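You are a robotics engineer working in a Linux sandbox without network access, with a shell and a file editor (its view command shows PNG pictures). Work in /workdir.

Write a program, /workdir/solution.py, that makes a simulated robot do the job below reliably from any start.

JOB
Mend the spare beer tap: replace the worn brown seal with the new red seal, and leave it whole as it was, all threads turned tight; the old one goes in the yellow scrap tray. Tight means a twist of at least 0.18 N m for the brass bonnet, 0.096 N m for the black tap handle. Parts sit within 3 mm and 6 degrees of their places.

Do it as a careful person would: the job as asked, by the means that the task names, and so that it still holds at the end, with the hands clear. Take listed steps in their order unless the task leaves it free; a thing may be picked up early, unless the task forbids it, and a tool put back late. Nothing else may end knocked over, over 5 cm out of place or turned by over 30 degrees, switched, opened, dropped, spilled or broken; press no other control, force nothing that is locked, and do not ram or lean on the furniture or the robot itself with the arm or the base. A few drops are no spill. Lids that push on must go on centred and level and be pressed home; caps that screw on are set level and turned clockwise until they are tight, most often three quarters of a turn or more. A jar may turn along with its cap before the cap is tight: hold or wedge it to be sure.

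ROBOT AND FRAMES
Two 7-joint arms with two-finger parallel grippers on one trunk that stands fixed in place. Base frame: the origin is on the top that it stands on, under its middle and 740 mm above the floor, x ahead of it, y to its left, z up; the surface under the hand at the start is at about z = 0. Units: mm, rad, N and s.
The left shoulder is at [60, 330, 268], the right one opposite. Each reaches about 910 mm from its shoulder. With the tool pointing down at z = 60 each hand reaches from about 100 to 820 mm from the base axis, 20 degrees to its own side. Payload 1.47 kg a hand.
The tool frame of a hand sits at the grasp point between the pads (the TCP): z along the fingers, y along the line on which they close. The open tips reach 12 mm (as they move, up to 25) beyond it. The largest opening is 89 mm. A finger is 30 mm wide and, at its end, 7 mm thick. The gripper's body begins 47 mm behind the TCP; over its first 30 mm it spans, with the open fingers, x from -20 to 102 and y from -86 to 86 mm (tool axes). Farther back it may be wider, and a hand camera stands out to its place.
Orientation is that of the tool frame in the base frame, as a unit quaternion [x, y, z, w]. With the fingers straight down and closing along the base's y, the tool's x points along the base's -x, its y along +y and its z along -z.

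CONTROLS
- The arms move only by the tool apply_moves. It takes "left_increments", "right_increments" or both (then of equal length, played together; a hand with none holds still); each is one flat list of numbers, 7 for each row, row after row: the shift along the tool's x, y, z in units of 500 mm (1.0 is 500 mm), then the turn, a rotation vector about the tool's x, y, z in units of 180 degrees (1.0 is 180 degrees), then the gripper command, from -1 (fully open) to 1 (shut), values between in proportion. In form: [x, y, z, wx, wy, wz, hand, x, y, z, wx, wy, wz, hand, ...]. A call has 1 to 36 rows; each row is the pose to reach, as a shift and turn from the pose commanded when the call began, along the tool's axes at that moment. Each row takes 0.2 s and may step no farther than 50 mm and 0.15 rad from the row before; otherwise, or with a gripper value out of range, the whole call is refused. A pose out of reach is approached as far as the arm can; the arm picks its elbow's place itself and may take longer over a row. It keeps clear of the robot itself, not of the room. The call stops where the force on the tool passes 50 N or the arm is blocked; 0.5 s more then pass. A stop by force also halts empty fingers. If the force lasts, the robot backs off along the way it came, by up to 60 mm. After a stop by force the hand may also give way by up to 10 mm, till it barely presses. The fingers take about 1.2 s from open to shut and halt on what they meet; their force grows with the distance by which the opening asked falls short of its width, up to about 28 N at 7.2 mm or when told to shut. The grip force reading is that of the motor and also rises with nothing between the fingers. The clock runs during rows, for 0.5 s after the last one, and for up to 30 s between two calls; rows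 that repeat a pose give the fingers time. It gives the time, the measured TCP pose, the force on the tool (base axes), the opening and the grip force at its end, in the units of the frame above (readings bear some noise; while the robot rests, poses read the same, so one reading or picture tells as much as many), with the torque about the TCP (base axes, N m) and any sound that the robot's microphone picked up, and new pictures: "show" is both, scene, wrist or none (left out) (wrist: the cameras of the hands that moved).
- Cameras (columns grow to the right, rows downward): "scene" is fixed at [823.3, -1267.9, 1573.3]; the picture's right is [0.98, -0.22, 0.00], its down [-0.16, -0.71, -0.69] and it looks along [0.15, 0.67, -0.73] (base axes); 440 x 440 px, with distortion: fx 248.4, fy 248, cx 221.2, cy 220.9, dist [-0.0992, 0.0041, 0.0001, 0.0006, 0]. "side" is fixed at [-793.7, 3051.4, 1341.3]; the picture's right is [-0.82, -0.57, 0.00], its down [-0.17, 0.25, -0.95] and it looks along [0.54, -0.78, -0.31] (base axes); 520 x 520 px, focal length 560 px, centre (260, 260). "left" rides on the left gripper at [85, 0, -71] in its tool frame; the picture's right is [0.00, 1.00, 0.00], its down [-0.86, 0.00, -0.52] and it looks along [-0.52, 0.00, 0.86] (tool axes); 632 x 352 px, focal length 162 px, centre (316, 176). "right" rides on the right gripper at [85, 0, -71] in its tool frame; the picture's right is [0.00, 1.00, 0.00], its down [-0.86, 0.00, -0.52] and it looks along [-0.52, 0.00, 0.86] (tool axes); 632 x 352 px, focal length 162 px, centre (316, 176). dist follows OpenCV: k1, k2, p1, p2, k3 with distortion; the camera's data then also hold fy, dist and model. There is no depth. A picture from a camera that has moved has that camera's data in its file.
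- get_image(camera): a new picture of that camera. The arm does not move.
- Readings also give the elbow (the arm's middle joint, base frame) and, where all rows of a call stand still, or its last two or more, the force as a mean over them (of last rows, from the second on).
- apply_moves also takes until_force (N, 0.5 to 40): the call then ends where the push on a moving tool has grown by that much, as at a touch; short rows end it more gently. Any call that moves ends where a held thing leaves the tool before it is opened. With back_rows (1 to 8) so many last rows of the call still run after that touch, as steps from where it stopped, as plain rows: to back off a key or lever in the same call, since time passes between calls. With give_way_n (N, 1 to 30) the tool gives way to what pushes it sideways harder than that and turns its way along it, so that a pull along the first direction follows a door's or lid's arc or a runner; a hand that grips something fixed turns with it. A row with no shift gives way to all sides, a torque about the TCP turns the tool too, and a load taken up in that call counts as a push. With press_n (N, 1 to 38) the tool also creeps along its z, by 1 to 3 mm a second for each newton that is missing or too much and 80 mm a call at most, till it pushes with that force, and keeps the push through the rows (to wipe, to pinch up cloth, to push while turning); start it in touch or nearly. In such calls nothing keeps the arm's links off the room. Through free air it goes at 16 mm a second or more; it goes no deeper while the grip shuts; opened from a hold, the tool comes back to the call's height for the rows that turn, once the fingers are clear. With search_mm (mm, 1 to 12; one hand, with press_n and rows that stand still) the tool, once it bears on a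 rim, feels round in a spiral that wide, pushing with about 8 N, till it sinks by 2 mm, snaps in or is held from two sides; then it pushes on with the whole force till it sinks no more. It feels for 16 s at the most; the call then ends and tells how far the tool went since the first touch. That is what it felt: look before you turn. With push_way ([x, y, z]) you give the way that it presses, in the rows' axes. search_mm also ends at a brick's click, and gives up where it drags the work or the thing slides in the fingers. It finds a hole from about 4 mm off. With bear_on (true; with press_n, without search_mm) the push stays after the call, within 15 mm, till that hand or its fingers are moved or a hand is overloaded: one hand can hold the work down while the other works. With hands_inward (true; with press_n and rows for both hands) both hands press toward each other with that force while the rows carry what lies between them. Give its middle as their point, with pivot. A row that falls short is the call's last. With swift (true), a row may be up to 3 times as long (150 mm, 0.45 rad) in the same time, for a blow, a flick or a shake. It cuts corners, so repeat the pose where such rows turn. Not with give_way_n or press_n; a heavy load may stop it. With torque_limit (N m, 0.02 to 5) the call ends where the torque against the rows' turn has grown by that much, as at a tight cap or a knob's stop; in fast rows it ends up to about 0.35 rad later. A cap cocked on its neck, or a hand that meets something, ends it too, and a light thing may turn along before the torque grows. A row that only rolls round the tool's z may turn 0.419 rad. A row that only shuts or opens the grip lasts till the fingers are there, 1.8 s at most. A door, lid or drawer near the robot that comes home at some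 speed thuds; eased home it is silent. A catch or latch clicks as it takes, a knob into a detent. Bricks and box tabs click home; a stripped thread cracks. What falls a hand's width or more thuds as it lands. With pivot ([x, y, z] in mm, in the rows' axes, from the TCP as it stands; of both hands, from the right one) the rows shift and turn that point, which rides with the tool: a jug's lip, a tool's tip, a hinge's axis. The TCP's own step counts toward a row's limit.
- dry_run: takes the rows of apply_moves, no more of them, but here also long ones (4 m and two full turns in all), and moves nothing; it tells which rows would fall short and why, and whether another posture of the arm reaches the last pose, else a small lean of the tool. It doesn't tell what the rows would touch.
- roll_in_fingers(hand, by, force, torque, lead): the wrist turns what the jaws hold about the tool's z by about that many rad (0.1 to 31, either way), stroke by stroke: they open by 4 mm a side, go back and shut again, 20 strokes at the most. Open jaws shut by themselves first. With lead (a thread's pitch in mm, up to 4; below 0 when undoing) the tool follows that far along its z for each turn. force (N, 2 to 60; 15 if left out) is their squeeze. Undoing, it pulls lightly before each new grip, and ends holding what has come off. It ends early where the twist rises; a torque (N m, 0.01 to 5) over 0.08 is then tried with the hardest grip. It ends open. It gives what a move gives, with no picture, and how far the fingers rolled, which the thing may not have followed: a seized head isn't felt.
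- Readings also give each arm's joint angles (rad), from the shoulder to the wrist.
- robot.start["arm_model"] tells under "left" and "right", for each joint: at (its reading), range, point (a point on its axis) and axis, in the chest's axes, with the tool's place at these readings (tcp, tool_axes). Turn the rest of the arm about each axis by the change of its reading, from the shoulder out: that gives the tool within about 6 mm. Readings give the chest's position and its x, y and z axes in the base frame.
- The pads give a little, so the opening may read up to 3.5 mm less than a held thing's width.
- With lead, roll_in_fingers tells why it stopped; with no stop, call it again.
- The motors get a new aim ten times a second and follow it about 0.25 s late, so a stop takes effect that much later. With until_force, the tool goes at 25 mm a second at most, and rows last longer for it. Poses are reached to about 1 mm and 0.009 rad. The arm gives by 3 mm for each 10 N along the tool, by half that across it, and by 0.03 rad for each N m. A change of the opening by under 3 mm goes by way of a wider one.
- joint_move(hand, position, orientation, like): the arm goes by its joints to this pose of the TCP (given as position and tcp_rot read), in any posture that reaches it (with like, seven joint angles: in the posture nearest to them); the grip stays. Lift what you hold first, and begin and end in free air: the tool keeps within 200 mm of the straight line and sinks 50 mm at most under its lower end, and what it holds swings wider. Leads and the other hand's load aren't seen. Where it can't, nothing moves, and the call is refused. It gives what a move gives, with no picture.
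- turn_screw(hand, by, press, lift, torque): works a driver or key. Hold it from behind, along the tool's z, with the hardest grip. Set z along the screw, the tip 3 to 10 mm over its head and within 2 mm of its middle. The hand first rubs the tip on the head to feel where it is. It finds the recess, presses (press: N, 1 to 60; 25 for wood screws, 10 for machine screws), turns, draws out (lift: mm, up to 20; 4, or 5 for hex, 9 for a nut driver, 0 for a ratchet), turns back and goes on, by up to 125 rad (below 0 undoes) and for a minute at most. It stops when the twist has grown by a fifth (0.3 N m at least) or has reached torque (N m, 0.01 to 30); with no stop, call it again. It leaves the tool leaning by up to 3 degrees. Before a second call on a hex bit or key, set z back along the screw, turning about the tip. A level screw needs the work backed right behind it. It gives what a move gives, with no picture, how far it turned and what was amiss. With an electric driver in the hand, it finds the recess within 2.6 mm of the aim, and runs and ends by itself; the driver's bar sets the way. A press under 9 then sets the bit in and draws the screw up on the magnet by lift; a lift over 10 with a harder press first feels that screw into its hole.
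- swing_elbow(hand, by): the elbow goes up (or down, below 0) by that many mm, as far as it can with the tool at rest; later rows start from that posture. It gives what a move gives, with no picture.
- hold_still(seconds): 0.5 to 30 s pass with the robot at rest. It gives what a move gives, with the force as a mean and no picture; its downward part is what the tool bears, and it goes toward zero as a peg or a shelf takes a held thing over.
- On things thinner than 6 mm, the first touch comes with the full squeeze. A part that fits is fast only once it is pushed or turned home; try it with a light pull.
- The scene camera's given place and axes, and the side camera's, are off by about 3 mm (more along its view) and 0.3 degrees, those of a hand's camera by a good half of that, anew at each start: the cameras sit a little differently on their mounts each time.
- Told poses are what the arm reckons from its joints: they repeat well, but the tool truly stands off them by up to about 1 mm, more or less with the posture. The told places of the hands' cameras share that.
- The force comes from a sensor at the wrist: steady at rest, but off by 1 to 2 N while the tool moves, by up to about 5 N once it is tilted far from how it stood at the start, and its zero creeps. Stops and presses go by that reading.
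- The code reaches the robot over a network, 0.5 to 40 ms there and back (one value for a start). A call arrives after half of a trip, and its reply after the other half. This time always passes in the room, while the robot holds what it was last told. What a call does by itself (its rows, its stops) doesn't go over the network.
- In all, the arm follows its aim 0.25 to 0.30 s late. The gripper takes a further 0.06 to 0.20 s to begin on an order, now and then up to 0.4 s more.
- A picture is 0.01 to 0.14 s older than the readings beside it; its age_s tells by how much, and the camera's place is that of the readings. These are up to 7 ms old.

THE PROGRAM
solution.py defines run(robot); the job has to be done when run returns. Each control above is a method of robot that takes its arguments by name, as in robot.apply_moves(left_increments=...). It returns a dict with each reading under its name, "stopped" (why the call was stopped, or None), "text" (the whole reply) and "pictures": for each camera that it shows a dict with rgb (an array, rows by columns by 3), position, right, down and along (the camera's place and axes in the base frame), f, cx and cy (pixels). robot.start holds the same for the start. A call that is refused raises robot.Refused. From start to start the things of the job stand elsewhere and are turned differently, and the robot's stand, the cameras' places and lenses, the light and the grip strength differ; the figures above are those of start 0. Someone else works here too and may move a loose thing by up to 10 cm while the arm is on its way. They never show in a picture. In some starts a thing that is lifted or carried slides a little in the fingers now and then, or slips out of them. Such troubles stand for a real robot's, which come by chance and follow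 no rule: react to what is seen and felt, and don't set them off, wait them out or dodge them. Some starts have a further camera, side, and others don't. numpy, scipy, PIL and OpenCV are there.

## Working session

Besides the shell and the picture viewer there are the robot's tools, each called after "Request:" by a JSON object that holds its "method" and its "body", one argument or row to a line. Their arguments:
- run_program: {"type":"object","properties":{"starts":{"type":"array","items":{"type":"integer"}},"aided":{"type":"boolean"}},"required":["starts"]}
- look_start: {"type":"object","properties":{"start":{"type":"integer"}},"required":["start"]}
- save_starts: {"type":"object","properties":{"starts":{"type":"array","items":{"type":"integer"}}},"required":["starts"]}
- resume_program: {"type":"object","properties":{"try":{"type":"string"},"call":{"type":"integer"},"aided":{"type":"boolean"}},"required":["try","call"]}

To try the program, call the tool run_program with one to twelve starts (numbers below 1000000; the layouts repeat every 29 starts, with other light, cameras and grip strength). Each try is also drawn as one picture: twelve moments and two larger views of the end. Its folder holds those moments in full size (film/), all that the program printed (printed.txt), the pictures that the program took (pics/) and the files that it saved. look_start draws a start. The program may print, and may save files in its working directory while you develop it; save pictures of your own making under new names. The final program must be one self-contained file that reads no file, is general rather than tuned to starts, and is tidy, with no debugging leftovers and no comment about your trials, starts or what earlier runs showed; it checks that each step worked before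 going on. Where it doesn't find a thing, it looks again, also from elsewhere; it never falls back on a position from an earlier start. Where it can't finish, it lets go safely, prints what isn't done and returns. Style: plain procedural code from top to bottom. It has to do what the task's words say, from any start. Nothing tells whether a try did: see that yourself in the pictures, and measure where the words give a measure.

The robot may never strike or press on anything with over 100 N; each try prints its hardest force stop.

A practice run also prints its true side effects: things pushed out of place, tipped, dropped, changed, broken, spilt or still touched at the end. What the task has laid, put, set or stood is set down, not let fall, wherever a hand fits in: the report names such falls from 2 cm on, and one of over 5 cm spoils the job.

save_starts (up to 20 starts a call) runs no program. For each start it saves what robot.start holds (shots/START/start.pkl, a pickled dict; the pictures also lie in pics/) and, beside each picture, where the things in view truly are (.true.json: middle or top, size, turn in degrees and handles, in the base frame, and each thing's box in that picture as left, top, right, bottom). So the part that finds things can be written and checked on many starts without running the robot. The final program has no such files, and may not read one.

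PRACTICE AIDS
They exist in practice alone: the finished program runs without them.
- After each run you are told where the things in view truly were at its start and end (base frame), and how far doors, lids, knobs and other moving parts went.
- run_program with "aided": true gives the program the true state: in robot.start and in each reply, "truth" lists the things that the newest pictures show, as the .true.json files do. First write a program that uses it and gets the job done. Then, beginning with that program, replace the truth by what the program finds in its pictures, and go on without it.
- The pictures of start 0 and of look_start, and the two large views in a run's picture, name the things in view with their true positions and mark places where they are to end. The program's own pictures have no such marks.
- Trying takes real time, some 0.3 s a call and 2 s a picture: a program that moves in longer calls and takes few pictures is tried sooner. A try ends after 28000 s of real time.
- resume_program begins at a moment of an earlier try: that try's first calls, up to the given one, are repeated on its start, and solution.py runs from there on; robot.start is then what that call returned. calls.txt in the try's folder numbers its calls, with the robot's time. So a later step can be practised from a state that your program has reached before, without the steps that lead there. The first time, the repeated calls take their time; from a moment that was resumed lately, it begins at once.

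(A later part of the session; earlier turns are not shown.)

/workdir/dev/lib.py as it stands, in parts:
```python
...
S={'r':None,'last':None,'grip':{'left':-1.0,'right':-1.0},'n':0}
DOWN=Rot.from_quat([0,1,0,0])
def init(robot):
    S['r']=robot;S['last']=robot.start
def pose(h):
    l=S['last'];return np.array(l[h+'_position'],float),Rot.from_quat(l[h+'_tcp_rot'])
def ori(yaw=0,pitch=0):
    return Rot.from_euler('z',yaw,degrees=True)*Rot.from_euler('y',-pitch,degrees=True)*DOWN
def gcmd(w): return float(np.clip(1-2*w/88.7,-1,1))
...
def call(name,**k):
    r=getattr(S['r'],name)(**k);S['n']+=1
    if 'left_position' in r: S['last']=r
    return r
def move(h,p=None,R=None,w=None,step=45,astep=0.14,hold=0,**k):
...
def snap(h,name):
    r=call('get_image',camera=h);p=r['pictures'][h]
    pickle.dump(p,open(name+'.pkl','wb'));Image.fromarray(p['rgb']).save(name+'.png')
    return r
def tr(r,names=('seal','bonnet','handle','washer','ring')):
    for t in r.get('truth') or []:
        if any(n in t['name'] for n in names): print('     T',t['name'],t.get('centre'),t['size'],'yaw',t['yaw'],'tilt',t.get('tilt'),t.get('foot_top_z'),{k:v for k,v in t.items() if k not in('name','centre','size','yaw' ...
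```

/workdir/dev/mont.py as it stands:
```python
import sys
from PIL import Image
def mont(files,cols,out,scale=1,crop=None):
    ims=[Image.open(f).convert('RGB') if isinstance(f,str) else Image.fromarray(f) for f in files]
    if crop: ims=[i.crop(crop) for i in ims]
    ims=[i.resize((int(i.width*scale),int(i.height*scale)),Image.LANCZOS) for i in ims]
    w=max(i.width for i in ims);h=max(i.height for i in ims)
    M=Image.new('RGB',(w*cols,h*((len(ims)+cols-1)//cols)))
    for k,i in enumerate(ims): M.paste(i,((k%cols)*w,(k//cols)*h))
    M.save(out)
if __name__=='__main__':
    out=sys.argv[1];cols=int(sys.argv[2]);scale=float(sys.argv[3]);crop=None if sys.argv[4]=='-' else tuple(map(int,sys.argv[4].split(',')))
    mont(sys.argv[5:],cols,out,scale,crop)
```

```bash
cd /workdir && d=runs/004_start24; grep -v "red seal\|bonnet" $d/printed.txt | cut -c1-240 | head -32; python3 dev/mont.py view/a.png 3 1.6 170,60,460,300 $d/{side0,side1,r7}.png
```

```text
 left t 3.8 p [330.5 120.8 330.3] e [-8.000e-02  2.400e-01 -8.984e+01] F [0.0, 0.0, -0.1] M [-0.01, 0.0, 0.0] op 88.7 0.0 j7 -3.06 stop None
      >> ["left joints allow a turn about the tool's z of: [0.349, -6.283]"]
 left t 5.2 p [332.1  82.  242.3] e [  0.97 -21.27 -90.35] F [-0.2, -0.1, 0.1] M [0.03, -0.04, 0.02] op 88.7 0.1 j7 -3.06 stop stopped in row 5 (left hand): the arm was blocked (forearm on something outside); the commanded pose is now the m
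      >> ['left hand out of reach, approached as far as the arm can: row 4 (row 4: joint 2, 7 at its end (1 is at the shoulder); short by 15.0 mm and 0.07 rad)', "left joints allow a turn about the tool's z of: [0.0, -6.283]", 'the left for
 left t 6.0 p [333.9  80.7 242.7] e [  1.54 -21.5  -90.29] F [-0.3, 0.1, 0.2] M [0.0, -0.03, 0.01] op 88.7 0.0 j7 -3.058 stop stopped in row 2 (left hand): the arm was blocked (forearm on something outside); the commanded pose is now the me
      >> ['left hand out of reach, approached as far as the arm can: row 2 (row 2: joint 2, 7 at its end (1 is at the shoulder); short by 21.0 mm and 0.087 rad)', "left joints allow a turn about the tool's z of: [0.0, -6.283]", 'the left fo
 left t 6.9 p [335.9  82.9 244.1] e [  2.35 -21.52 -90.2 ] F [-0.3, -0.2, 0.2] M [0.04, -0.05, 0.02] op 88.7 0.0 j7 -3.058 stop stopped in row 2 (left hand): the arm was blocked (forearm on something outside); the commanded pose is now the 
      >> ['left hand out of reach, approached as far as the arm can: row 1 (row 1: joint 2, 7 at its end (1 is at the shoulder); short by 8.0 mm and 0.052 rad)', "left joints allow a turn about the tool's z of: [0.0, -6.283]", 'the left for
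 right t 8.6 p [ 330.3 -110.4  300. ] e [ -0.42  -0.18 -45.03] F [0.1, 0.1, 0.3] M [-0.01, 0.01, 0.0] op 49.9 0.1 j7 -1.546 stop None
      >> ["right joints allow a turn about the tool's z of: [5.585, -2.618]", 'the left forearm leant on something, up to 30 N', 'hardest press of base, trunk or arm so far: 49 N', 'stops so far: 3']
 right t 9.6 p [ 330.  -108.7  218.2] e [  0.27   0.24 -45.03] F [-0.1, 0.2, 0.0] M [-0.04, -0.02, 0.0] op 49.9 0.0 j7 -1.552 stop None
      >> ["right joints allow a turn about the tool's z of: [5.585, -2.443]", 'the left forearm leant on something, up to 13 N', 'hardest press of base, trunk or arm so far: 49 N', 'stops so far: 3']
 right t 10.3 p [ 329.9 -109.9  217.6] e [ 1.100e-01  4.000e-02 -4.503e+01] F [0.0, 0.3, 0.0] M [-0.05, 0.01, 0.0] op 49.9 0.0 j7 -1.55 stop None
      >> ["right joints allow a turn about the tool's z of: [5.585, -2.443]", 'the left forearm leant on something, up to 12 N', 'hardest press of base, trunk or arm so far: 49 N', 'stops so far: 3']
 right t 11.6 p [ 329.8 -110.   217.6] e [  0.     0.   -45.03] F [-0.8, -0.4, 0.4] M [-0.07, 0.0, 0.0] op 26.4 28.0 j7 -1.55 stop None
      >> ["right joints allow a turn about the tool's z of: [5.585, -2.443]", 'the left forearm leant on something, up to 11 N', 'hardest press of base, trunk or arm so far: 49 N', 'stops so far: 3']
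     T black tap handle [330.0, -110.0, 186.0] [27.0, 27.0, 96.0] yaw -90.0 tilt 0 [138.0, 234.0] {}
roll right t 26.9 p [ 329.8 -109.8  217.9] e [ 1.100e-01 -4.000e-02  4.013e+01] F [-0.1, 0.4, 0.1] M [-0.05, -0.01, 0.0] op 39.7 0.1 j7 -3.0 stop None
      >> ['the left forearm leant on something, up to 11 N', 'hardest press of base, trunk or arm so far: 49 N', 'stops so far: 3', 'fingers rolled: -1.501', 'strokes: 3']
     T black tap handle [330.0, -110.0, 186.0] [27.0, 27.0, 96.0] yaw -4.0 tilt 0 [138.0, 234.0] {}
roll right t 41.0 p [ 329.9 -109.5  218.4] e [-0.22  0.28 66.49] F [0.0, 0.4, 0.0] M [-0.05, 0.01, 0.01] op 40.3 0.0 j7 -3.061 stop None
      >> ['the left forearm leant on something, up to 9 N', 'hardest press of base, trunk or arm so far: 49 N', 'stops so far: 3', 'fingers rolled: -1.501', 'strokes: 2']
     T black tap handle [330.0, -110.0, 187.0] [27.0, 27.0, 96.0] yaw 83.0 tilt 0 [139.0, 235.0] {}
roll right t 62.4 p [ 330.  -109.5  218.7] e [-0.58  0.05 32.74] F [0.4, 0.5, -0.3] M [-0.06, 0.06, 0.0] op 39.7 0.1 j7 -2.609 stop None
      >> ['hardest press of base, trunk or arm so far: 49 N', 'stops so far: 3', 'fingers rolled: -1.501', 'strokes: 2']
     T black tap handle [330.0, -110.0, 187.0] [27.0, 27.0, 96.0] yaw 169.0 tilt 0 [139.0, 235.0] {}
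roll right t 76.5 p [ 329.3 -110.2  219.1] e [-0.4   0.22 58.66] F [0.1, 0.3, -0.2] M [-0.04, 0.03, 0.0] op 39.7 0.1 j7 -2.937 stop None
      >> ['hardest press of base, trunk or arm so far: 49 N', 'stops so far: 3', 'fingers rolled: -1.501', 'strokes: 2']
     T black tap handle [330.0, -110.0, 187.0] [27.0, 27.0, 96.0] yaw -104.0 tilt 0 [139.0, 235.0] {}
roll right t 98.5 p [ 329.1 -110.1  219. ] e [-0.55 -0.35 24.6 ] F [0.3, 0.5, 0.0] M [-0.06, 0.05, 0.0] op 40.3 0.0 j7 -2.496 stop None
      >> ['hardest press of base, trunk or arm so far: 49 N', 'stops so far: 3', 'fingers rolled: -1.501', 'strokes: 2']
     T black tap handle [330.0, -110.0, 188.0] [27.0, 27.0, 96.0] yaw -18.0 tilt 0 [140.0, 236.0] {}
```

View /workdir/view/a.png

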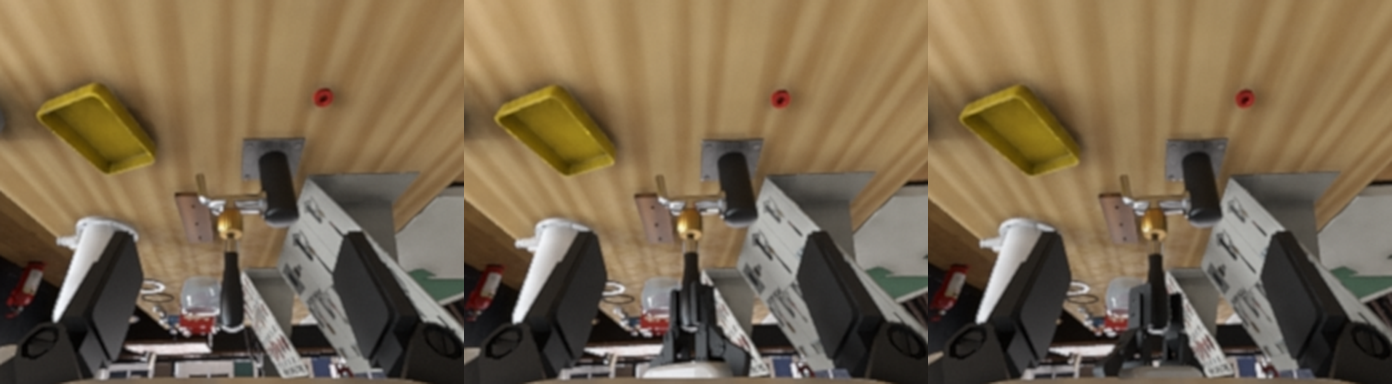

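```bash
cd /workdir && cat >> dev/lib.py <<'E'
SH={'left':np.array([60,330,268.]),'right':np.array([60,-330,268.])}
def wrap(a): return (a+np.pi)%(2*np.pi)-np.pi
def azim(h,p): return np.arctan2(p[1]-SH[h][1],p[0]-SH[h][0])
def like(h,p,yaw):
    az=azim(h,p);r=np.hypot(*(np.array(p[:2])-SH[h][:2]))-76;z=p[2]+247-268
    d=np.hypot(r,z);a,b=297.7,351.2
    g=np.arccos(np.clip((a*a+b*b-d*d)/(2*a*b),-1,1));al=np.arccos(np.clip((a*a+d*d-b*b)/(2*a*d),-1,1))
    j2=np.arctan2(r,z)-al-0.177;j4=3.54-g;s=1 if h=='right' else -1
    return [float(x) for x in (s*az,j2,0,j4,0,np.pi-j2-j4,wrap(-s*(np.radians(yaw)-az)-np.pi))]
def mid(h,p): return np.degrees(wrap(azim(h,p)+np.pi))
def jm(h,p,yaw,pitch=0):
    return call('joint_move',hand=h,position=[float(x) for x in p],orientation=[float(x) for x in ori(yaw,pitch).as_quat()],like=like(h,p,yaw))
def rel(h,d=(0,0,0),turn=0,n=None,w=None,hold=0,**k):
    if w is not None:S['grip'][h]=gcmd(w)
    d=np.array(d,float)
    if n is None:n=int(max(1,np.ceil(np.linalg.norm(d)/40),np.ceil(abs(turn)/0.148)))
    rows=[]
    for i in list(range(1,n+1))+[n]*hold: rows+=list(d*i/n/500)+[0,0,turn*i/n/np.pi,S['grip'][h]]
    return call('apply_moves',**{h+'_increments':[float(x) for x in rows]},**k)
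def fine(h,p,R,**k):
    for i in range(3):
        move(h,p,R,hold=1,**k)
        if np.linalg.norm(pose(h)[0]-p)<0.2:break
def rep(h,tag=''):
    l=S['last'];p,R=pose(h);np.set_printoptions(suppress=True)
    ex=[x for x in l['text'].split('\n') if not x.startswith(('time','left_','right_','chest','head pan','left joints','right joints','stop'))]
    print(tag,h[0],l['time'],p,np.round((R*DOWN.inv()).as_euler('xyz',degrees=True),1),'F',l[h+'_wrist_force'],'M',l[h+'_moment'],'op',l[h+'_opening'],l[h+'_finger_force'],'j3,7',l[h+'_joint angles'][2],l[h+'_joint angles'][6],l['stopped'] or '',ex or '')
E
cat > dev/e3.py <<'E'
def run(robot):
    init(robot)
    h='right'
    jm('left',[330,130,200],-110,25);rep('left');print(S['last']['left_joint angles'],S['last']['left_elbow'])
    c=np.array([330,-110.]);m=mid(h,c)
    jm(h,[*c,300],m);rep(h);print(S['last']['right_joint angles'],like(h,[*c,300],m))
    for yaw,off in ((m,0),(m,1),(m,-1),(m-90,0),(m-90,1),(m+90,0)):
        R=ori(yaw);p=np.array([*c,218])+R.apply([0,off,0])
        move(h,None,ori(m),w=40)
        fine(h,p,R,w=40);rep(h,'pre')
        rel(h,w=0,hold=2);rep(h,'grip')
        rel(h,w=40)
    move(h,None,ori(m))
    z=218
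    for k in range(5):
        fine(h,np.array([*c,z]),ori(m-135));rel(h,w=0);rep(h,'grip')
        for i in range(3):
            rel(h,(0,0,-1.5/4),-np.pi/2);rep(h,' turn')
        z+=1.125
        rel(h,(0,0,-2),hold=2);rep(h,'pull');tr(snap('left',f'r{k}'),['handle'])
        if S['last'][h+'_wrist_force'][2]>-2.5:break
        rel(h,(0,0,2));rel(h,w=40);rel(h,turn=1.5*np.pi,n=12);rep(h,'back')
E
cat dev/lib.py dev/e3.py > solution.py
```

```text
(no output)
```

Request:
{"method": "run_program", "body": {
  "starts": [24],
  "aided": true
}}

```text
start 24: the program ran to its end; ended at 149 s after 93 calls; force stops 0; side effects: tap grip is still touched; picture: runs/005_start24/film.png
truly, at the start (base frame, mm): new red seal middle [446.0, 2.0, 4.0], turned -149.0 degrees; brass bonnet middle [330.0, -110.0, 114.0], turned -90.0 degrees; black tap handle middle [330.0, -110.0, 186.0], turned -90.0 degrees; scrap tray top [167.0, -42.0, 4.0], turned -71.0 degrees; brass salt holder middle [230.0, 195.0, 18.0], turned -90.0 degrees; yellow scrap tray middle [167.0, -42.0, 13.0], turned -71.0 degrees; peg board middle [260.0, -285.0, 10.0], turned -90.0 degrees; beer tap leaflet middle [558.0, -359.0, 133.0], turned -90.0 degrees; long black stem middle [230.0, 270.0, 23.0], turned -90.0 degrees; egg carrier middle [380.0, 260.0, 9.0], turned -90.0 degrees
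truly, at the end (base frame, mm): new red seal middle [446.0, 2.0, 4.0], turned -149.0 degrees; brass bonnet middle [330.0, -110.0, 114.0], turned -90.0 degrees; black tap handle middle [330.0, -110.0, 193.0], turned 180.0 degrees; scrap tray top [167.0, -42.0, 4.0], turned -71.0 degrees; brass salt holder middle [230.0, 195.0, 18.0], turned -90.0 degrees; egg carrier middle [380.0, 260.0, 9.0], turned -90.0 degrees; long black stem middle [230.0, 270.0, 23.0], turned -90.0 degrees; yellow scrap tray middle [167.0, -42.0, 13.0], turned -71.0 degrees; peg board middle [260.0, -285.0, 10.0], turned -90.0 degrees; short brass stem middle [230.0, 335.0, 17.0], turned -90.0 degrees; beer tap leaflet middle [558.0, -359.0, 133.0], turned -90.0 degrees; egg stand foot middle [350.0, 470.0, 65.0], turned -90.0 degrees
3,7 0.374 2.22  
grip r 103.1 [ 329.5 -109.7  221. ] [ 0.  -0.2 84.2] F [-0.5, -0.2, 0.1] M [-0.05, 0.09, 0.01] op 26.7 28.4 j3,7 0.367 2.206  
 turn r 105.9 [ 329.2 -110.3  221.5] [ -0.1  -0.3 174.3] F [-2.6, 1.6, 1.1] M [-0.43, 0.06, 0.02] op 26.7 27.9 j3,7 0.136 0.726  
 turn r 108.6 [ 329.6 -110.6  221.8] [ -0.2  -0.1 -95.9] F [-1.2, -2.0, 0.9] M [-0.31, 0.08, -0.02] op 26.7 27.9 j3,7 -0.112 -0.742  
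 turn r 111.4 [ 330.  -110.3  222.1] [ 0.   0.  -5.8] F [0.5, 1.8, -0.1] M [-0.27, 0.11, 0.01] op 26.7 27.9 j3,7 -0.363 -2.21  
pull r 112.5 [ 330.  -110.4  222.1] [ 0.  0. -6.] F [2.2, 2.7, -3.8] M [-0.26, 0.08, 0.01] op 26.7 27.9 j3,7 -0.361 -2.208  
     T black tap handle [330.0, -110.0, 189.0] [27.0, 27.0, 96.0] yaw 0.0 tilt 0 [141.0, 237.0] {}
back r 117.5 [ 329.7 -109.7  221.2] [-0.2 -0.2 84. ] F [0.6, 0.2, -0.1] M [-0.02, 0.09, 0.0] op 40.3 0.1 j3,7 0.363 2.211  
grip r 121.6 [ 329.6 -109.5  221.9] [-0.1  0.2 84.2] F [1.6, 0.2, -0.3] M [-0.04, 0.09, 0.02] op 26.7 27.7 j3,7 0.367 2.215  
 turn r 124.4 [ 328.8 -110.   222. ] [  0.1   0.1 174.5] F [-4.2, -2.2, 2.1] M [-0.02, 0.04, -0.03] op 26.7 27.8 j3,7 0.136 0.731  
 turn r 127.1 [ 329.3 -110.6  222.4] [ -0.2  -0.  -95.6] F [-1.5, -3.1, 1.8] M [0.02, 0.01, -0.01] op 26.7 27.6 j3,7 -0.117 -0.745  
 turn r 129.9 [ 329.9 -110.3  222.8] [ 0.  -0.1 -5.6] F [3.2, -0.1, -0.2] M [-0.02, 0.08, 0.0] op 26.7 28.0 j3,7 -0.361 -2.211  
pull r 131.0 [ 329.8 -110.4  222.8] [ 0.  -0.1 -5.6] F [4.8, 1.2, -4.3] M [0.03, 0.0, -0.01] op 26.7 28.2 j3,7 -0.361 -2.211  
     T black tap handle [330.0, -110.0, 190.0] [27.0, 27.0, 96.0] yaw -90.0 tilt 0 [142.0, 238.0] {}
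back r 136.3 [ 329.7 -109.8  222.6] [-0.2  0.2 84. ] F [0.4, 0.1, -0.3] M [-0.01, 0.06, 0.01] op 40.3 0.0 j3,7 0.372 2.211  
grip r 139.6 [ 329.6 -109.9  222.6] [ 0.3  0.  84.4] F [-1.2, 0.3, 0.1] M [-0.03, 0.08, 0.02] op 26.7 27.4 j3,7 0.365 2.201  
 turn r 142.3 [ 329.7 -110.3  222.7] [ -0.2  -0.5 174.3] F [0.0, -1.1, 0.1] M [-0.12, 0.09, 0.01] op 26.7 28.1 j3,7 0.136 0.724  
 turn r 145.1 [ 329.8 -110.2  222.7] [ -0.1   0.1 -95.5] F [0.2, 0.1, -0.3] M [-0.04, 0.06, 0.0] op 26.7 27.7 j3,7 -0.115 -0.749  
 turn r 147.8 [ 329.9 -110.   223.3] [-0.   0.1 -5.6] F [0.3, 0.3, -0.5] M [-0.04, 0.04, 0.0] op 26.7 27.8 j3,7 -0.337 -2.225  
pull r 149.0 [ 329.9 -110.4  225.4] [ 0.1  0.1 -5.6] F [0.5, 0.3, -1.3] M [-0.03, 0.08, 0.0] op 26.7 28.0 j3,7 -0.337 -2.225  
     T black tap handle [330.0, -110.0, 193.0] [27.0, 27.0, 96.0] yaw 180.0 tilt 0 [145.0, 241.0] {}
```

```bash
cd /workdir; d=$(ls -d runs/*|tail -1); cut -c1-240 $d/printed.txt | head -34
```

```text
 l 5.0 [329.5 130.1 200.3] [   0.1  -24.9 -110.2] F [-0.1, 0.4, 0.1] M [-0.06, -0.02, 0.03] op 88.7 0.0 j3,7 -0.262 1.435  
[0.665, -0.473, -0.262, 2.615, 0.382, 0.984, 1.435] [-1.0, 395.0, 552.0]
 r 8.4 [ 330.3 -110.2  300. ] [   0.     0.1 -140.8] F [0.1, 0.2, -0.1] M [-0.02, 0.02, 0.0] op 88.7 0.0 j3,7 0.007 -0.002  
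[0.674, -0.445, 0.007, 2.262, 0.003, 1.323, -0.002] [0.6837093116343713, -0.4449780849985869, 0.0, 2.260175132022512, 0.0, 1.326395606565868, 0.0]
pre r 12.7 [ 330.5 -109.3  218.3] [  -0.3    0.2 -140.8] F [-0.2, 0.5, 0.0] M [-0.07, -0.02, 0.0] op 40.3 0.1 j3,7 0.012 -0.009  
grip r 14.2 [ 330.5 -109.3  218.3] [  -0.3    0.2 -140.8] F [-0.1, 0.3, 0.0] M [-0.03, -0.01, 0.0] op 26.7 27.9 j3,7 0.012 -0.009  
pre r 19.0 [ 331.2 -110.3  217.9] [   0.    -0.3 -140.8] F [0.1, 0.3, 0.0] M [-0.04, 0.01, 0.0] op 40.3 0.1 j3,7 0.014 -0.007  
grip r 20.7 [ 330.6 -109.3  218. ] [  -0.1   -0.2 -140.8] F [-1.9, 2.5, 0.4] M [-0.03, 0.03, 0.01] op 26.7 28.3 j3,7 0.016 -0.007  
pre r 25.4 [ 329.6 -109.1  218.8] [  -0.1   -0.2 -140.8] F [0.1, 0.4, 0.0] M [-0.05, 0.01, 0.0] op 40.3 0.0 j3,7 0.017 -0.005  
grip r 27.2 [ 329.8 -109.6  218.7] [   0.4    0.1 -140.7] F [1.2, -1.9, -0.1] M [-0.06, -0.06, 0.01] op 26.7 27.8 j3,7 0.023 0.0  
pre r 34.1 [ 329.6 -110.3  217.6] [  0.1   0.4 129.1] F [0.0, 0.3, 0.2] M [-0.04, 0.0, 0.0] op 40.3 0.0 j3,7 0.25 1.484  
grip r 35.6 [ 329.5 -110.4  217.7] [  0.1   0.4 129.1] F [-0.6, 0.0, 0.5] M [-0.05, 0.0, 0.0] op 26.7 27.7 j3,7 0.25 1.484  
pre r 44.8 [ 328.7 -110.3  217.3] [  0.    0.  128.9] F [0.1, 0.2, 0.0] M [-0.03, 0.02, 0.01] op 40.3 0.1 j3,7 0.244 1.478  
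grip r 46.5 [ 329.2 -110.   217.5] [ -0.3   0.  128.9] F [2.3, 1.9, 0.1] M [-0.02, 0.03, 0.02] op 26.7 28.0 j3,7 0.244 1.478  
pre r 53.7 [ 330.1 -109.9  218. ] [ -0.3   0.  -51. ] F [0.1, 0.3, -0.1] M [-0.03, 0.01, 0.02] op 40.3 0.0 j3,7 -0.23 -1.48  
grip r 55.5 [ 329.9 -110.3  217.8] [ -0.3   0.  -51. ] F [-0.2, -1.8, 0.0] M [-0.06, 0.01, 0.01] op 26.7 28.3 j3,7 -0.23 -1.482  
grip r 66.5 [ 329.7 -109.9  217.3] [ 0.2  0.  84.4] F [-2.6, 0.3, 0.8] M [-0.06, 0.11, 0.02] op 26.7 27.5 j3,7 0.391 2.194  
 turn r 69.3 [ 329.4 -110.1  217.6] [  0.2  -0.1 174.4] F [-3.1, 1.8, -0.2] M [-0.01, -0.05, -0.01] op 26.7 27.7 j3,7 0.133 0.731  
 turn r 72.0 [ 329.7 -110.4  218.1] [ -0.1  -0.1 -95.8] F [-3.0, 2.3, 0.1] M [-0.06, -0.11, 0.02] op 26.7 27.9 j3,7 -0.117 -0.74  
 turn r 74.8 [ 329.9 -110.2  218.4] [ 0.1  0.  -5.8] F [-2.9, 2.1, -1.2] M [-0.02, 0.08, 0.0] op 26.7 28.2 j3,7 -0.34 -2.222  
pull r 75.9 [ 329.8 -110.2  218.4] [ 0.1 -0.1 -5.8] F [1.0, 3.3, -5.9] M [-0.01, -0.01, 0.03] op 26.7 27.7 j3,7 -0.34 -2.22  
     T black tap handle [330.0, -110.0, 187.0] [27.0, 27.0, 96.0] yaw 180.0 tilt 0 [139.0, 235.0] {}
back r 80.8 [ 330.2 -110.1  219. ] [-0.1  0.2 83.8] F [0.3, 0.3, -0.2] M [-0.04, 0.06, 0.0] op 40.3 0.0 j3,7 0.382 2.213  
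grip r 84.8 [ 329.5 -109.   219. ] [-0.3 -0.3 84.1] F [0.5, 0.4, 0.1] M [-0.07, 0.02, 0.02] op 26.7 28.3 j3,7 0.379 2.206  
 turn r 87.6 [ 328.5 -110.2  219.1] [ -0.1  -0.3 174.2] F [-3.9, -2.3, 2.3] M [0.06, 0.26, -0.02] op 26.7 27.9 j3,7 0.145 0.726  
 turn r 90.3 [ 329.4 -111.   219.7] [ -0.1  -0.3 -95.9] F [-1.6, -4.5, 2.4] M [-0.24, 0.32, 0.0] op 26.7 27.3 j3,7 -0.108 -0.742  
 turn r 93.1 [ 330.7 -110.2  220.1] [-0.2 -0.2 -5.8] F [2.1, -2.2, 0.4] M [-0.37, 0.11, -0.01] op 26.7 28.2 j3,7 -0.36 -2.206  
pull r 94.2 [ 330.7 -110.2  220.1] [-0.1 -0.2 -5.8] F [3.5, -1.3, -3.5] M [-0.3, 0.05, 0.01] op 26.7 27.8 j3,7 -0.36 -2.206  
     T black tap handle [330.0, -110.0, 188.0] [27.0, 27.0, 96.0] yaw 90.0 tilt 0 [140.0, 236.0] {}
back r 99.2 [ 329.6 -109.1  220.3] [-0.3 -0.  83.7] F [0.5, 0.3, -0.1] M [-0.05, 0.08, 0.0] op 40.3 0.1 j3,7 0.374 2.22  
grip r 103.1 [ 329.5 -109.7  221. ] [ 0.  -0.2 84.2] F [-0.5, -0.2, 0.1] M [-0.05, 0.09, 0.01] op 26.7 28.4 j3,7 0.367 2.206  
 turn r 105.9 [ 329.2 -110.3  221.5] [ -0.1  -0.3 174.3] F [-2.6, 1.6, 1.1] M [-0.43, 0.06, 0.02] op 26.7 27.9 j3,7 0.136 0.726  
 turn r 108.6 [ 329.6 -110.6  221.8] [ -0.2  -0.1 -95.9] F [-1.2, -2.0, 0.9] M [-0.31, 0.08, -0.02] op 26.7 27.9 j3,7 -0.112 -0.742  
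 turn r 111.4 [ 330.  -110.3  222.1] [ 0.   0.  -5.8] F [0.5, 1.8, -0.1] M [-0.27, 0.11, 0.01] op 26.7 27.9 j3,7 -0.363 -2.21  
```

```bash
cd /workdir && cat >> dev/lib.py <<'E'
CMD={}
def sync(h): CMD[h]=pose(h)
def init(robot):
    S['r']=robot;S['last']=robot.start
    for h in SH:
        sync(h);S['grip'][h]=1.0 if robot.start[h+'_finger_force']>3 else gcmd(robot.start[h+'_opening'])
def jm(h,p,yaw,pitch=0):
    r=call('joint_move',hand=h,position=[float(x) for x in p],orientation=[float(x) for x in ori(yaw,pitch).as_quat()],like=like(h,p,yaw))
    CMD[h]=(np.array(p,float),ori(yaw,pitch));return r
def go(h,p=None,R=None,w=None,step=40,astep=0.14,hold=0,d=None,turn=None,n=None,**k):
    p0,R0=CMD[h]
    if p is None:p=p0+(0 if d is None else np.array(d,float))
    if R is None:R=R0
    if w is not None:S['grip'][h]=gcmd(w)
    dd=R0.inv().apply(np.array(p,float)-p0);rv=(R0.inv()*R).as_rotvec() if turn is None else np.array([0,0,turn])
    if n is None:n=int(max(1,np.ceil(np.linalg.norm(dd)/step),np.ceil(np.linalg.norm(rv)/astep)))
    n=min(n,36-hold)
    rows=[]
    for i in list(range(1,n+1))+[n]*hold:
        rows+=list(dd*i/n/500)+list(rv*i/n/np.pi)+[S['grip'][h]]
    r=call('apply_moves',**{h+'_increments':[float(x) for x in rows]},**k)
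    CMD[h]=(np.array(p,float),R0*Rot.from_rotvec(rv))
    if r['stopped'] or 'press_n' in k or 'out of reach' in r['text']: sync(h)
    return r
E
cat > dev/e4.py <<'E'
def run(robot):
    init(robot)
    h='right';c=np.array([330,-110.]);m=mid(h,c)
    go(h,d=[0,0,60],step=10);rep(h);snap(h,'h0')
    jm('left',[330,-20,150],-110,30);rep('left');tr(snap('left','s0'))
    jm('left',[330,130,200],-110,25)
    pg=np.array([260,-220.])
    jm(h,[*pg,260],-90);rep(h)
    go(h,[*pg,120]);rep(h);snap(h,'h1')
    go(h,[*pg,80],until_force=3,step=2);rep(h,'touch');tr(snap(h,'h2'))
    go(h,n=4,press_n=6,search_mm=4);rep(h,'search');tr(snap(h,'h3'))
    go(h,w=45);go(h,d=[0,0,60]);rep(h);tr(snap(h,'h4'))
    go(h,[*pg,220]);jm(h,[*c,200],m-135);snap(h,'b0')
    z=128
    go(h,[*c,z],w=50);rep(h);snap(h,'b1')
    for k in range(6):
        go(h,w=0);rep(h,'grip')
        if k==0:snap(h,'b2')
        for i in range(3):
            go(h,d=(0,0,2/4),turn=-np.pi/2);rep(h,' turn')
        go(h,d=(0,0,2),hold=2);rep(h,'pull');tr(snap('left',f'r{k}'),['bonnet'])
        if S['last'][h+'_wrist_force'][2]>-2.5:break
        go(h,d=(0,0,-2));go(h,w=48);go(h,turn=1.5*np.pi,n=12);rep(h,'back')
    go(h,d=[0,0,60],step=3,until_force=8);rep(h);tr(snap(h,'b3'))
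    jm('left',[330,-20,150],-110,30);rep('left');tr(snap('left','s1'))
    jm('left',[330,130,200],-110,25)
E
cat dev/lib.py dev/e4.py > solution.py; tail -3 runs/005_start24/calls.txt
```

```text
91 147.8 s apply_moves
92 149.0 s apply_moves
93 149.0 s get_image
```

Request:
{"method": "resume_program", "body": {
  "try": "runs/005_start24",
  "call": 92,
  "aided": true
}}

```text
start 24: the program ran to its end; ended at 273 s after 68 calls; force stops 0; side effects: tap bonnet is still touched; picture: runs/006_start24/film.png
truly, at the start (base frame, mm): new red seal middle [446.0, 2.0, 4.0], turned -149.0 degrees; brass bonnet middle [330.0, -110.0, 114.0], turned -90.0 degrees; black tap handle middle [330.0, -110.0, 186.0], turned -90.0 degrees; scrap tray top [167.0, -42.0, 4.0], turned -71.0 degrees; brass salt holder middle [230.0, 195.0, 18.0], turned -90.0 degrees; yellow scrap tray middle [167.0, -42.0, 13.0], turned -71.0 degrees; peg board middle [260.0, -285.0, 10.0], turned -90.0 degrees; beer tap leaflet middle [558.0, -359.0, 133.0], turned -90.0 degrees; long black stem middle [230.0, 270.0, 23.0], turned -90.0 degrees; egg carrier middle [380.0, 260.0, 9.0], turned -90.0 degrees
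truly, at the end (base frame, mm): new red seal middle [446.0, 2.0, 4.0], turned -149.0 degrees; white lever washer middle [330.0, -110.0, 120.0], turned -90.0 degrees; brass bonnet middle [330.0, -110.0, 182.0], turned -179.0 degrees; black tap handle middle [260.0, -220.0, 60.0], turned 96.0 degrees; worn brown seal middle [330.0, -110.0, 112.0], turned -90.0 degrees; scrap tray top [167.0, -42.0, 4.0], turned -71.0 degrees; brass salt holder middle [230.0, 195.0, 18.0], turned -90.0 degrees; egg carrier middle [380.0, 260.0, 9.0], turned -90.0 degrees; long black stem middle [230.0, 270.0, 23.0], turned -90.0 degrees; yellow scrap tray middle [167.0, -42.0, 13.0], turned -71.0 degrees; peg board middle [260.0, -285.0, 10.0], turned -91.0 degrees; short brass stem middle [230.0, 335.0, 17.0], turned -90.0 degrees; beer tap leaflet middle [558.0, -359.0, 133.0], turned -90.0 degrees; egg stand foot middle [350.0, 470.0, 65.0], turned -90.0 degrees
2, -0.2] M [-0.07, 0.1, -0.01] op 33.2 27.4 j3,7 -0.394 -0.667  
 turn r 247.6 [ 329.7 -110.2  133.6] [-0.1 -0.  -6. ] F [1.0, 0.8, -3.9] M [0.0, 0.04, 0.0] op 33.2 27.7 j3,7 -0.628 -2.149  
pull r 248.8 [ 329.7 -110.2  133.6] [-0.1 -0.  -6. ] F [1.4, 1.1, -6.9] M [0.03, 0.02, 0.02] op 33.2 27.8 j3,7 -0.628 -2.149  
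     T brass bonnet [330.0, -110.0, 119.0] [34.0, 34.0, 27.0] yaw -89.0 tilt 0 [105.0, 132.0] {}
back r 253.7 [ 330.1 -110.   134. ] [-0.2 -0.1 83.8] F [0.3, 0.0, -0.5] M [0.01, 0.04, 0.0] op 48.4 0.1 j3,7 0.059 2.346  
grip r 255.3 [ 329.6 -109.8  134.1] [-0.1 -0.1 84. ] F [-2.4, 0.3, 0.0] M [0.0, 0.07, 0.0] op 33.2 27.7 j3,7 0.058 2.344  
 turn r 258.2 [ 329.7 -110.   134.1] [  0.   -0.2 174. ] F [0.0, -0.3, -0.5] M [0.02, 0.05, -0.01] op 33.2 28.1 j3,7 -0.155 0.829  
 turn r 261.2 [ 329.8 -110.2  134.9] [ -0.2  -0.1 -96. ] F [0.2, -0.2, -0.5] M [0.03, 0.04, -0.01] op 33.2 27.8 j3,7 -0.377 -0.674  
 turn r 264.1 [ 330.1 -110.   135.7] [-0.2 -0.  -5.8] F [-0.1, 0.0, -0.6] M [0.0, -0.01, -0.01] op 33.2 27.6 j3,7 -0.618 -2.152  
pull r 265.3 [ 330.1 -109.8  137.3] [-0.2 -0.  -6. ] F [0.3, -0.1, -1.6] M [0.01, 0.04, 0.0] op 33.2 28.3 j3,7 -0.616 -2.15  
     T brass bonnet [330.0, -110.0, 122.0] [34.0, 34.0, 27.0] yaw -179.0 tilt 0 [108.0, 136.0] {}
 r 269.9 [ 330.1 -110.   197.8] [-0.2 -0.  -6. ] F [0.1, -0.1, -1.4] M [0.02, 0.02, -0.01] op 33.2 28.1 j3,7 -0.578 -2.115  
     T new red seal [446.0, 2.0, 4.0] [22.0, 22.0, 8.0] yaw -149.0 tilt 0 [0.0, 8.0] {}
     T white lever washer [330.0, -110.0, 120.0] [22.0, 22.0, 8.0] yaw -90.0 tilt 0 [116.0, 124.0] {}
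     T brass bonnet [330.0, -110.0, 182.0] [34.0, 34.0, 27.0] yaw -179.0 tilt 0 [169.0, 196.0] {}
     T black tap handle [260.0, -220.0, 60.0] [27.0, 27.0, 96.0] yaw 96.0 tilt 0 [12.0, 108.0] {}
     T worn brown seal [330.0, -110.0, 112.0] [22.0, 22.0, 8.0] yaw -90.0 tilt 0 [108.0, 116.0] {}
 l 271.6 [330.1 -20.1 150.1] [  -0.1  -30.2 -110. ] F [0.0, 0.5, -0.5] M [-0.11, 0.01, 0.02] op 88.7 0.1 j3,7 -0.668 1.419  
     T new red seal [446.0, 2.0, 4.0] [22.0, 22.0, 8.0] yaw -149.0 tilt 0 [0.0, 8.0] {}
     T white lever washer [330.0, -110.0, 120.0] [22.0, 22.0, 8.0] yaw -90.0 tilt 0 [116.0, 124.0] {}
     T brass bonnet [330.0, -110.0, 182.0] [34.0, 34.0, 27.0] yaw -179.0 tilt 0 [168.0, 196.0] {}
     T black tap handle [260.0, -220.0, 60.0] [27.0, 27.0, 96.0] yaw 96.0 tilt 0 [12.0, 108.0] {}
     T worn brown seal [330.0, -110.0, 112.0] [22.0, 22.0, 8.0] yaw -90.0 tilt 0 [108.0, 116.0] {}
```

```bash
cd /workdir; d=$(ls -d runs/*|tail -1); grep -v "red seal" $d/printed.txt | cut -c1-440  | head -34
```

```text
 r 150.9 [ 329.6 -110.1  285.5] [ 0.1  0.1 -5.6] F [0.5, 0.2, -1.2] M [-0.02, 0.08, -0.01] op 26.7 28.0 j3,7 -0.332 -2.213  
 l 152.7 [330.3 -19.7 150. ] [  -0.1  -29.8 -110. ] F [-0.1, 0.7, -0.4] M [-0.12, -0.01, 0.04] op 88.7 0.1 j3,7 -0.641 1.424  
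     T brass bonnet [330.0, -110.0, 114.0] [34.0, 34.0, 27.0] yaw -90.0 tilt 0 [101.0, 128.0] {}
     T black tap handle [330.0, -110.0, 253.0] [27.0, 27.0, 96.0] yaw 180.0 tilt 0 [205.0, 301.0] {}
 r 156.4 [ 260.5 -220.3  259.8] [ -0.2   0.1 -89.9] F [0.4, 0.1, -1.3] M [-0.02, 0.07, 0.0] op 26.7 27.5 j3,7 -0.012 -1.065  
 r 157.8 [ 259.5 -220.1  119.9] [  0.    0.  -89.8] F [0.2, 0.4, -0.9] M [-0.05, 0.04, 0.0] op 26.7 28.1 j3,7 -0.016 -1.059  
touch r 161.7 [ 259.9 -220.    92.4] [  0.1  -0.1 -89.8] F [0.5, 0.2, -0.3] M [-0.03, 0.07, 0.0] op 26.7 28.0 j3,7 -0.016 -1.059 stopped in row 16 (right hand): the force on the tool changed by as much as was asked; the commanded pose now lies on the row's line, as far along as the tool got 
     T brass bonnet [330.0, -110.0, 114.0] [34.0, 34.0, 27.0] yaw -90.0 tilt 0 [101.0, 128.0] {}
     T black tap handle [260.0, -220.0, 60.0] [27.0, 27.0, 96.0] yaw 96.0 tilt 0 [12.0, 108.0] {}
search r 179.0 [ 259.9 -219.6   92.4] [  0.1  -0.2 -89.7] F [1.2, -2.5, 5.6] M [-0.18, 0.03, 0.0] op 26.7 27.7 j3,7 -0.017 -1.052  ['the right tool went since the first touch: [-0.3, 0.3, 0.0]']
     T brass bonnet [330.0, -110.0, 114.0] [34.0, 34.0, 27.0] yaw -90.0 tilt 0 [101.0, 128.0] {}
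     T black tap handle [260.0, -219.0, 60.0] [27.0, 27.0, 96.0] yaw 96.0 tilt 0 [12.0, 108.0] {}
 r 181.7 [ 258.7 -219.7  150.5] [  0.2  -0.1 -89.7] F [0.4, 0.1, -0.4] M [-0.01, 0.07, -0.01] op 45.6 0.1 j3,7 -0.016 -1.052  
     T brass bonnet [330.0, -110.0, 114.0] [34.0, 34.0, 27.0] yaw -90.0 tilt 0 [101.0, 128.0] {}
     T black tap handle [260.0, -220.0, 60.0] [27.0, 27.0, 96.0] yaw 96.0 tilt 0 [12.0, 108.0] {}
 r 188.3 [ 330.2 -109.4  128.2] [ 0.3  0.2 84.1] F [0.4, 0.0, -0.4] M [0.01, 0.07, -0.01] op 50.5 0.0 j3,7 0.023 2.351  
grip r 189.9 [ 329.6 -110.2  128.3] [ 0.2  0.1 84.1] F [-1.8, 0.4, 0.3] M [0.01, 0.1, 0.07] op 33.2 27.9 j3,7 0.023 2.351  
 turn r 192.9 [ 329.7 -110.   128.7] [  0.2  -0.1 174.2] F [-0.2, 0.3, 0.1] M [-0.04, 0.08, 0.02] op 33.2 27.5 j3,7 -0.185 0.838  
 turn r 195.9 [ 329.5 -109.9  129.1] [  0.1  -0.2 -95.3] F [-2.5, 1.2, 0.5] M [-0.01, 0.05, -0.04] op 33.2 27.6 j3,7 -0.403 -0.668  
 turn r 198.8 [ 329.5 -110.   129.4] [-0.   0.3 -5.6] F [-2.7, 1.0, 0.5] M [0.02, 0.05, 0.01] op 33.2 28.0 j3,7 -0.641 -2.161  
pull r 200.0 [ 329.5 -110.1  129.4] [-0.   0.3 -5.6] F [-0.6, 2.9, -4.8] M [0.02, 0.04, 0.03] op 33.2 28.0 j3,7 -0.641 -2.162  
     T brass bonnet [330.0, -110.0, 115.0] [34.0, 34.0, 27.0] yaw -179.0 tilt 0 [102.0, 129.0] {}
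back r 204.9 [ 329.9 -110.2  129.5] [-0.2 -0.  83.8] F [0.4, 0.1, -0.4] M [-0.01, 0.07, 0.0] op 48.4 0.1 j3,7 0.031 2.358  
grip r 206.3 [ 329.7 -110.   129.4] [-0.1  0.1 84. ] F [-2.3, 0.3, 0.0] M [0.02, 0.08, -0.03] op 33.2 28.5 j3,7 0.031 2.354  
 turn r 209.2 [ 329.7 -110.1  129.8] [  0.   -0.1 174.4] F [-2.8, 1.0, 0.3] M [-0.05, 0.05, -0.03] op 33.2 27.4 j3,7 -0.192 0.833  
 turn r 212.2 [ 329.5 -110.3  130. ] [ -0.1   0.2 -95.9] F [0.0, 0.3, 0.1] M [-0.06, 0.09, 0.02] op 33.2 28.0 j3,7 -0.408 -0.667  
 turn r 215.1 [ 329.5 -110.1  130.4] [ 0.   0.  -5.7] F [0.4, 0.4, -3.0] M [-0.11, 0.04, 0.02] op 33.2 27.3 j3,7 -0.639 -2.154  
pull r 216.2 [ 329.5 -110.2  130.4] [ 0.   0.  -5.8] F [1.0, 0.9, -6.1] M [0.0, -0.01, 0.0] op 33.2 28.0 j3,7 -0.637 -2.154  
     T brass bonnet [330.0, -110.0, 117.0] [34.0, 34.0, 27.0] yaw 91.0 tilt 0 [103.0, 130.0] {}
back r 221.2 [ 330.3 -110.   131. ] [-0.2 -0.1 84.1] F [0.1, 0.1, -0.6] M [-0.02, 0.04, 0.0] op 48.4 0.0 j3,7 0.04 2.349  
grip r 222.5 [ 329.5 -109.8  130.8] [-0.1  0.1 84.1] F [-2.2, 0.5, 0.2] M [-0.05, 0.1, 0.02] op 33.2 28.2 j3,7 0.04 2.347  
 turn r 225.5 [ 329.2 -110.2  131.2] [ -0.1  -0.3 174. ] F [-2.9, 1.1, 0.0] M [0.03, 0.06, -0.03] op 33.2 28.4 j3,7 -0.182 0.834  
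 turn r 228.4 [ 329.6 -110.5  131.6] [ -0.1  -0.2 -96.1] F [-0.2, -2.5, -1.7] M [-0.05, 0.03, -0.03] op 33.2 28.0 j3,7 -0.393 -0.663  
 turn r 231.4 [ 329.9 -110.1  132. ] [-0.1 -0.1 -5.8] F [0.7, 0.4, -3.4] M [0.01, 0.04, -0.01] op 33.2 28.2 j3,7 -0.628 -2.149  
```

```bash
cd /workdir && d=runs/006_start24; python3 dev/mont.py view/a.png 3 2.5 226,90,406,270 $d/{s0,s1,h0,h2,b0,b1,b2,b3,h4}.png
```

```text
(no output)
```

View /workdir/view/a.png

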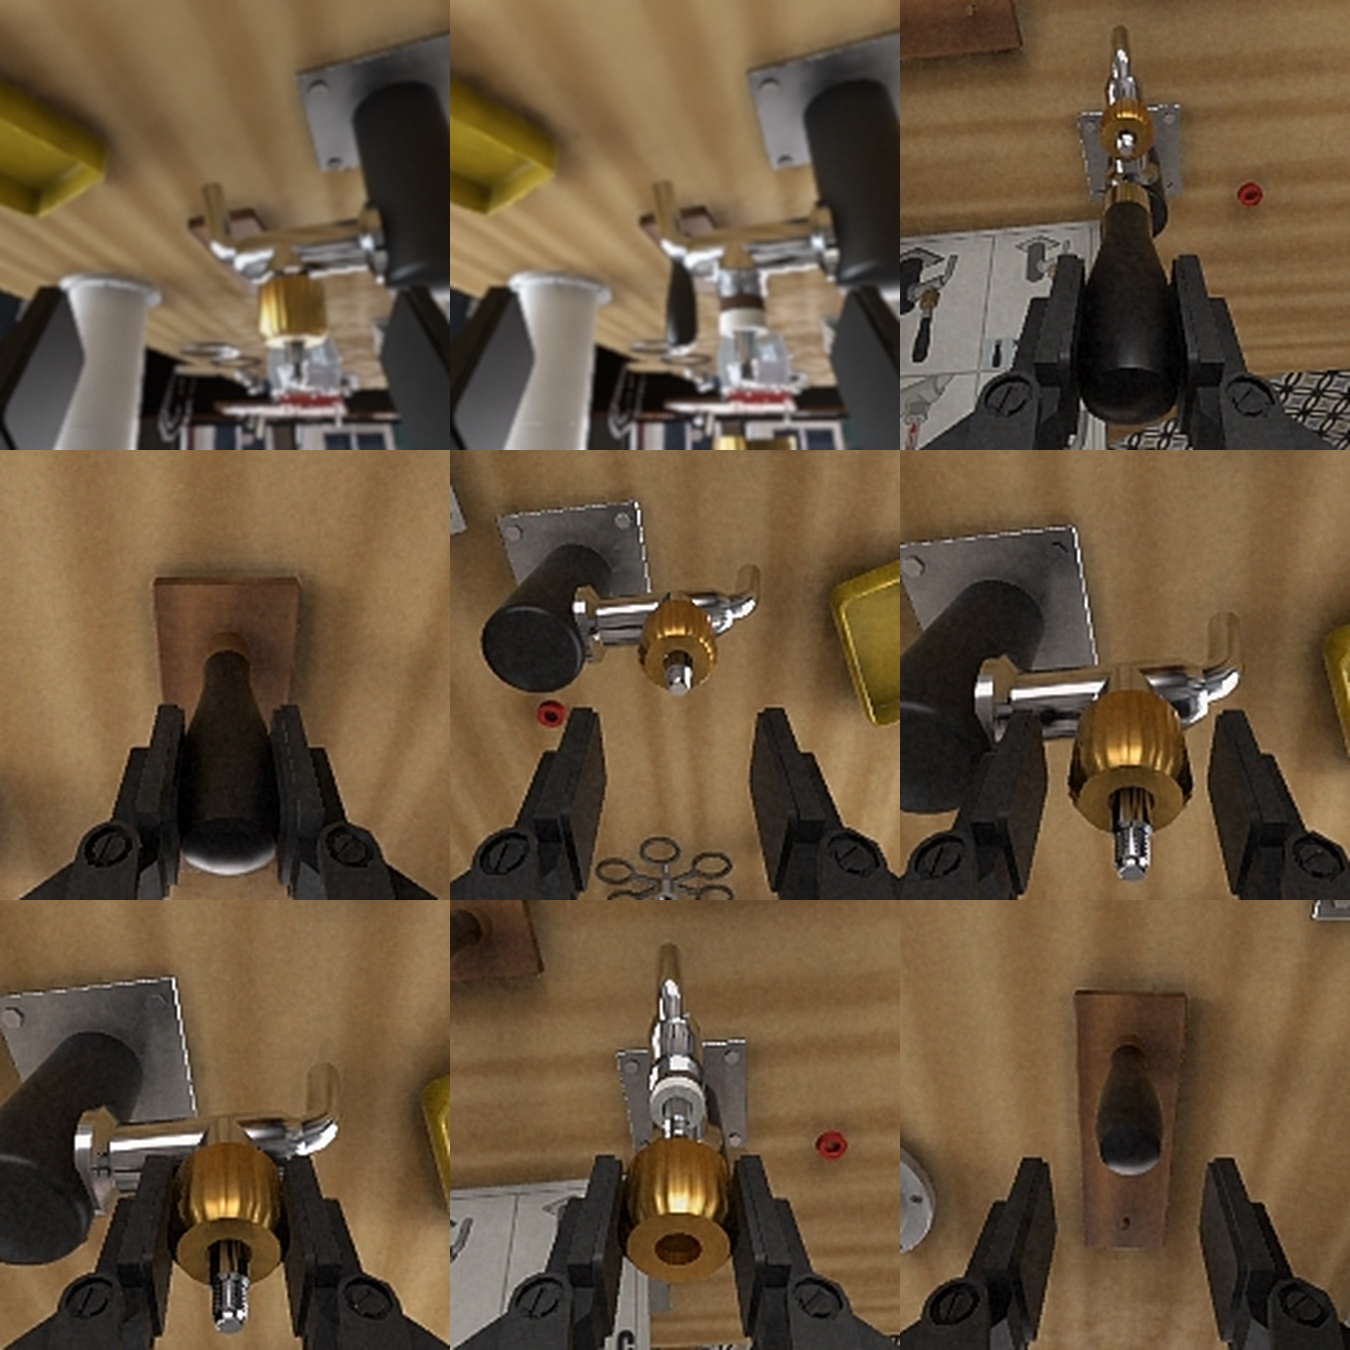

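```bash
cd /workdir && tail -2 runs/006_start24/calls.txt; cat > dev/e5.py <<'E'
def run(robot):
    init(robot)
    h='right';c=np.array([330,-110.]);m=mid(h,c)
    pg=np.array([260,-350.])
    jm(h,[330,-200,200],-90)
    go(h,[330,-210,70]);rep(h)
    go(h,[330,-210,15],until_force=3,step=2);rep(h,'touch');tr(snap(h,'c0'),['bonnet'])
    go(h,w=50);go(h,d=[0,0,60]);tr(snap(h,'c1'),['bonnet'])
    for w in (0,22,34,45):
        go(h,[340,-290,45],w=w,hold=4)
        go(h,[340,-290,10],until_force=2,step=1);rep(h,f'table {w}')
        go(h,[340,-290,45])
    go(h,[340,-290,200]);jm(h,[*c,200],-90);snap(h,'c2')
    jm(h,[*c,200],0);snap(h,'c3')
    go(h,[*c,141],w=32,hold=2,step=10);rep(h);snap(h,'c4')
    for w in (20,16,0):
        go(h,w=w,hold=2);rep(h,f'washer {w}');tr(snap(h,f'w{w}'),['washer','brown'])
    go(h,d=[0,0,50],step=3,until_force=5);rep(h);tr(snap(h,'c5'),['washer','brown'])
    jm(h,[340,-290,200],-90);go(h,[340,-290,45]);go(h,[340,-290,15],until_force=2,step=1);rep(h,'down');go(h,w=34);go(h,d=[0,0,40]);tr(snap(h,'c6'),['washer'])
    go(h,[340,-290,200]);jm(h,[*c,200],0)
    go(h,[*c,133],w=32,hold=2,step=10);rep(h);snap(h,'c7')
    for w in (20,16,0):
        go(h,w=w,hold=2);rep(h,f'seal {w}');tr(snap(h,f'o{w}'),['brown'])
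    go(h,d=[0,0,60],step=3,until_force=8);rep(h);tr(snap(h,'c8'),['brown'])
E
cat dev/lib.py dev/e5.py > solution.py
```

```text
159 271.6 s get_image
160 273.3 s joint_move
```

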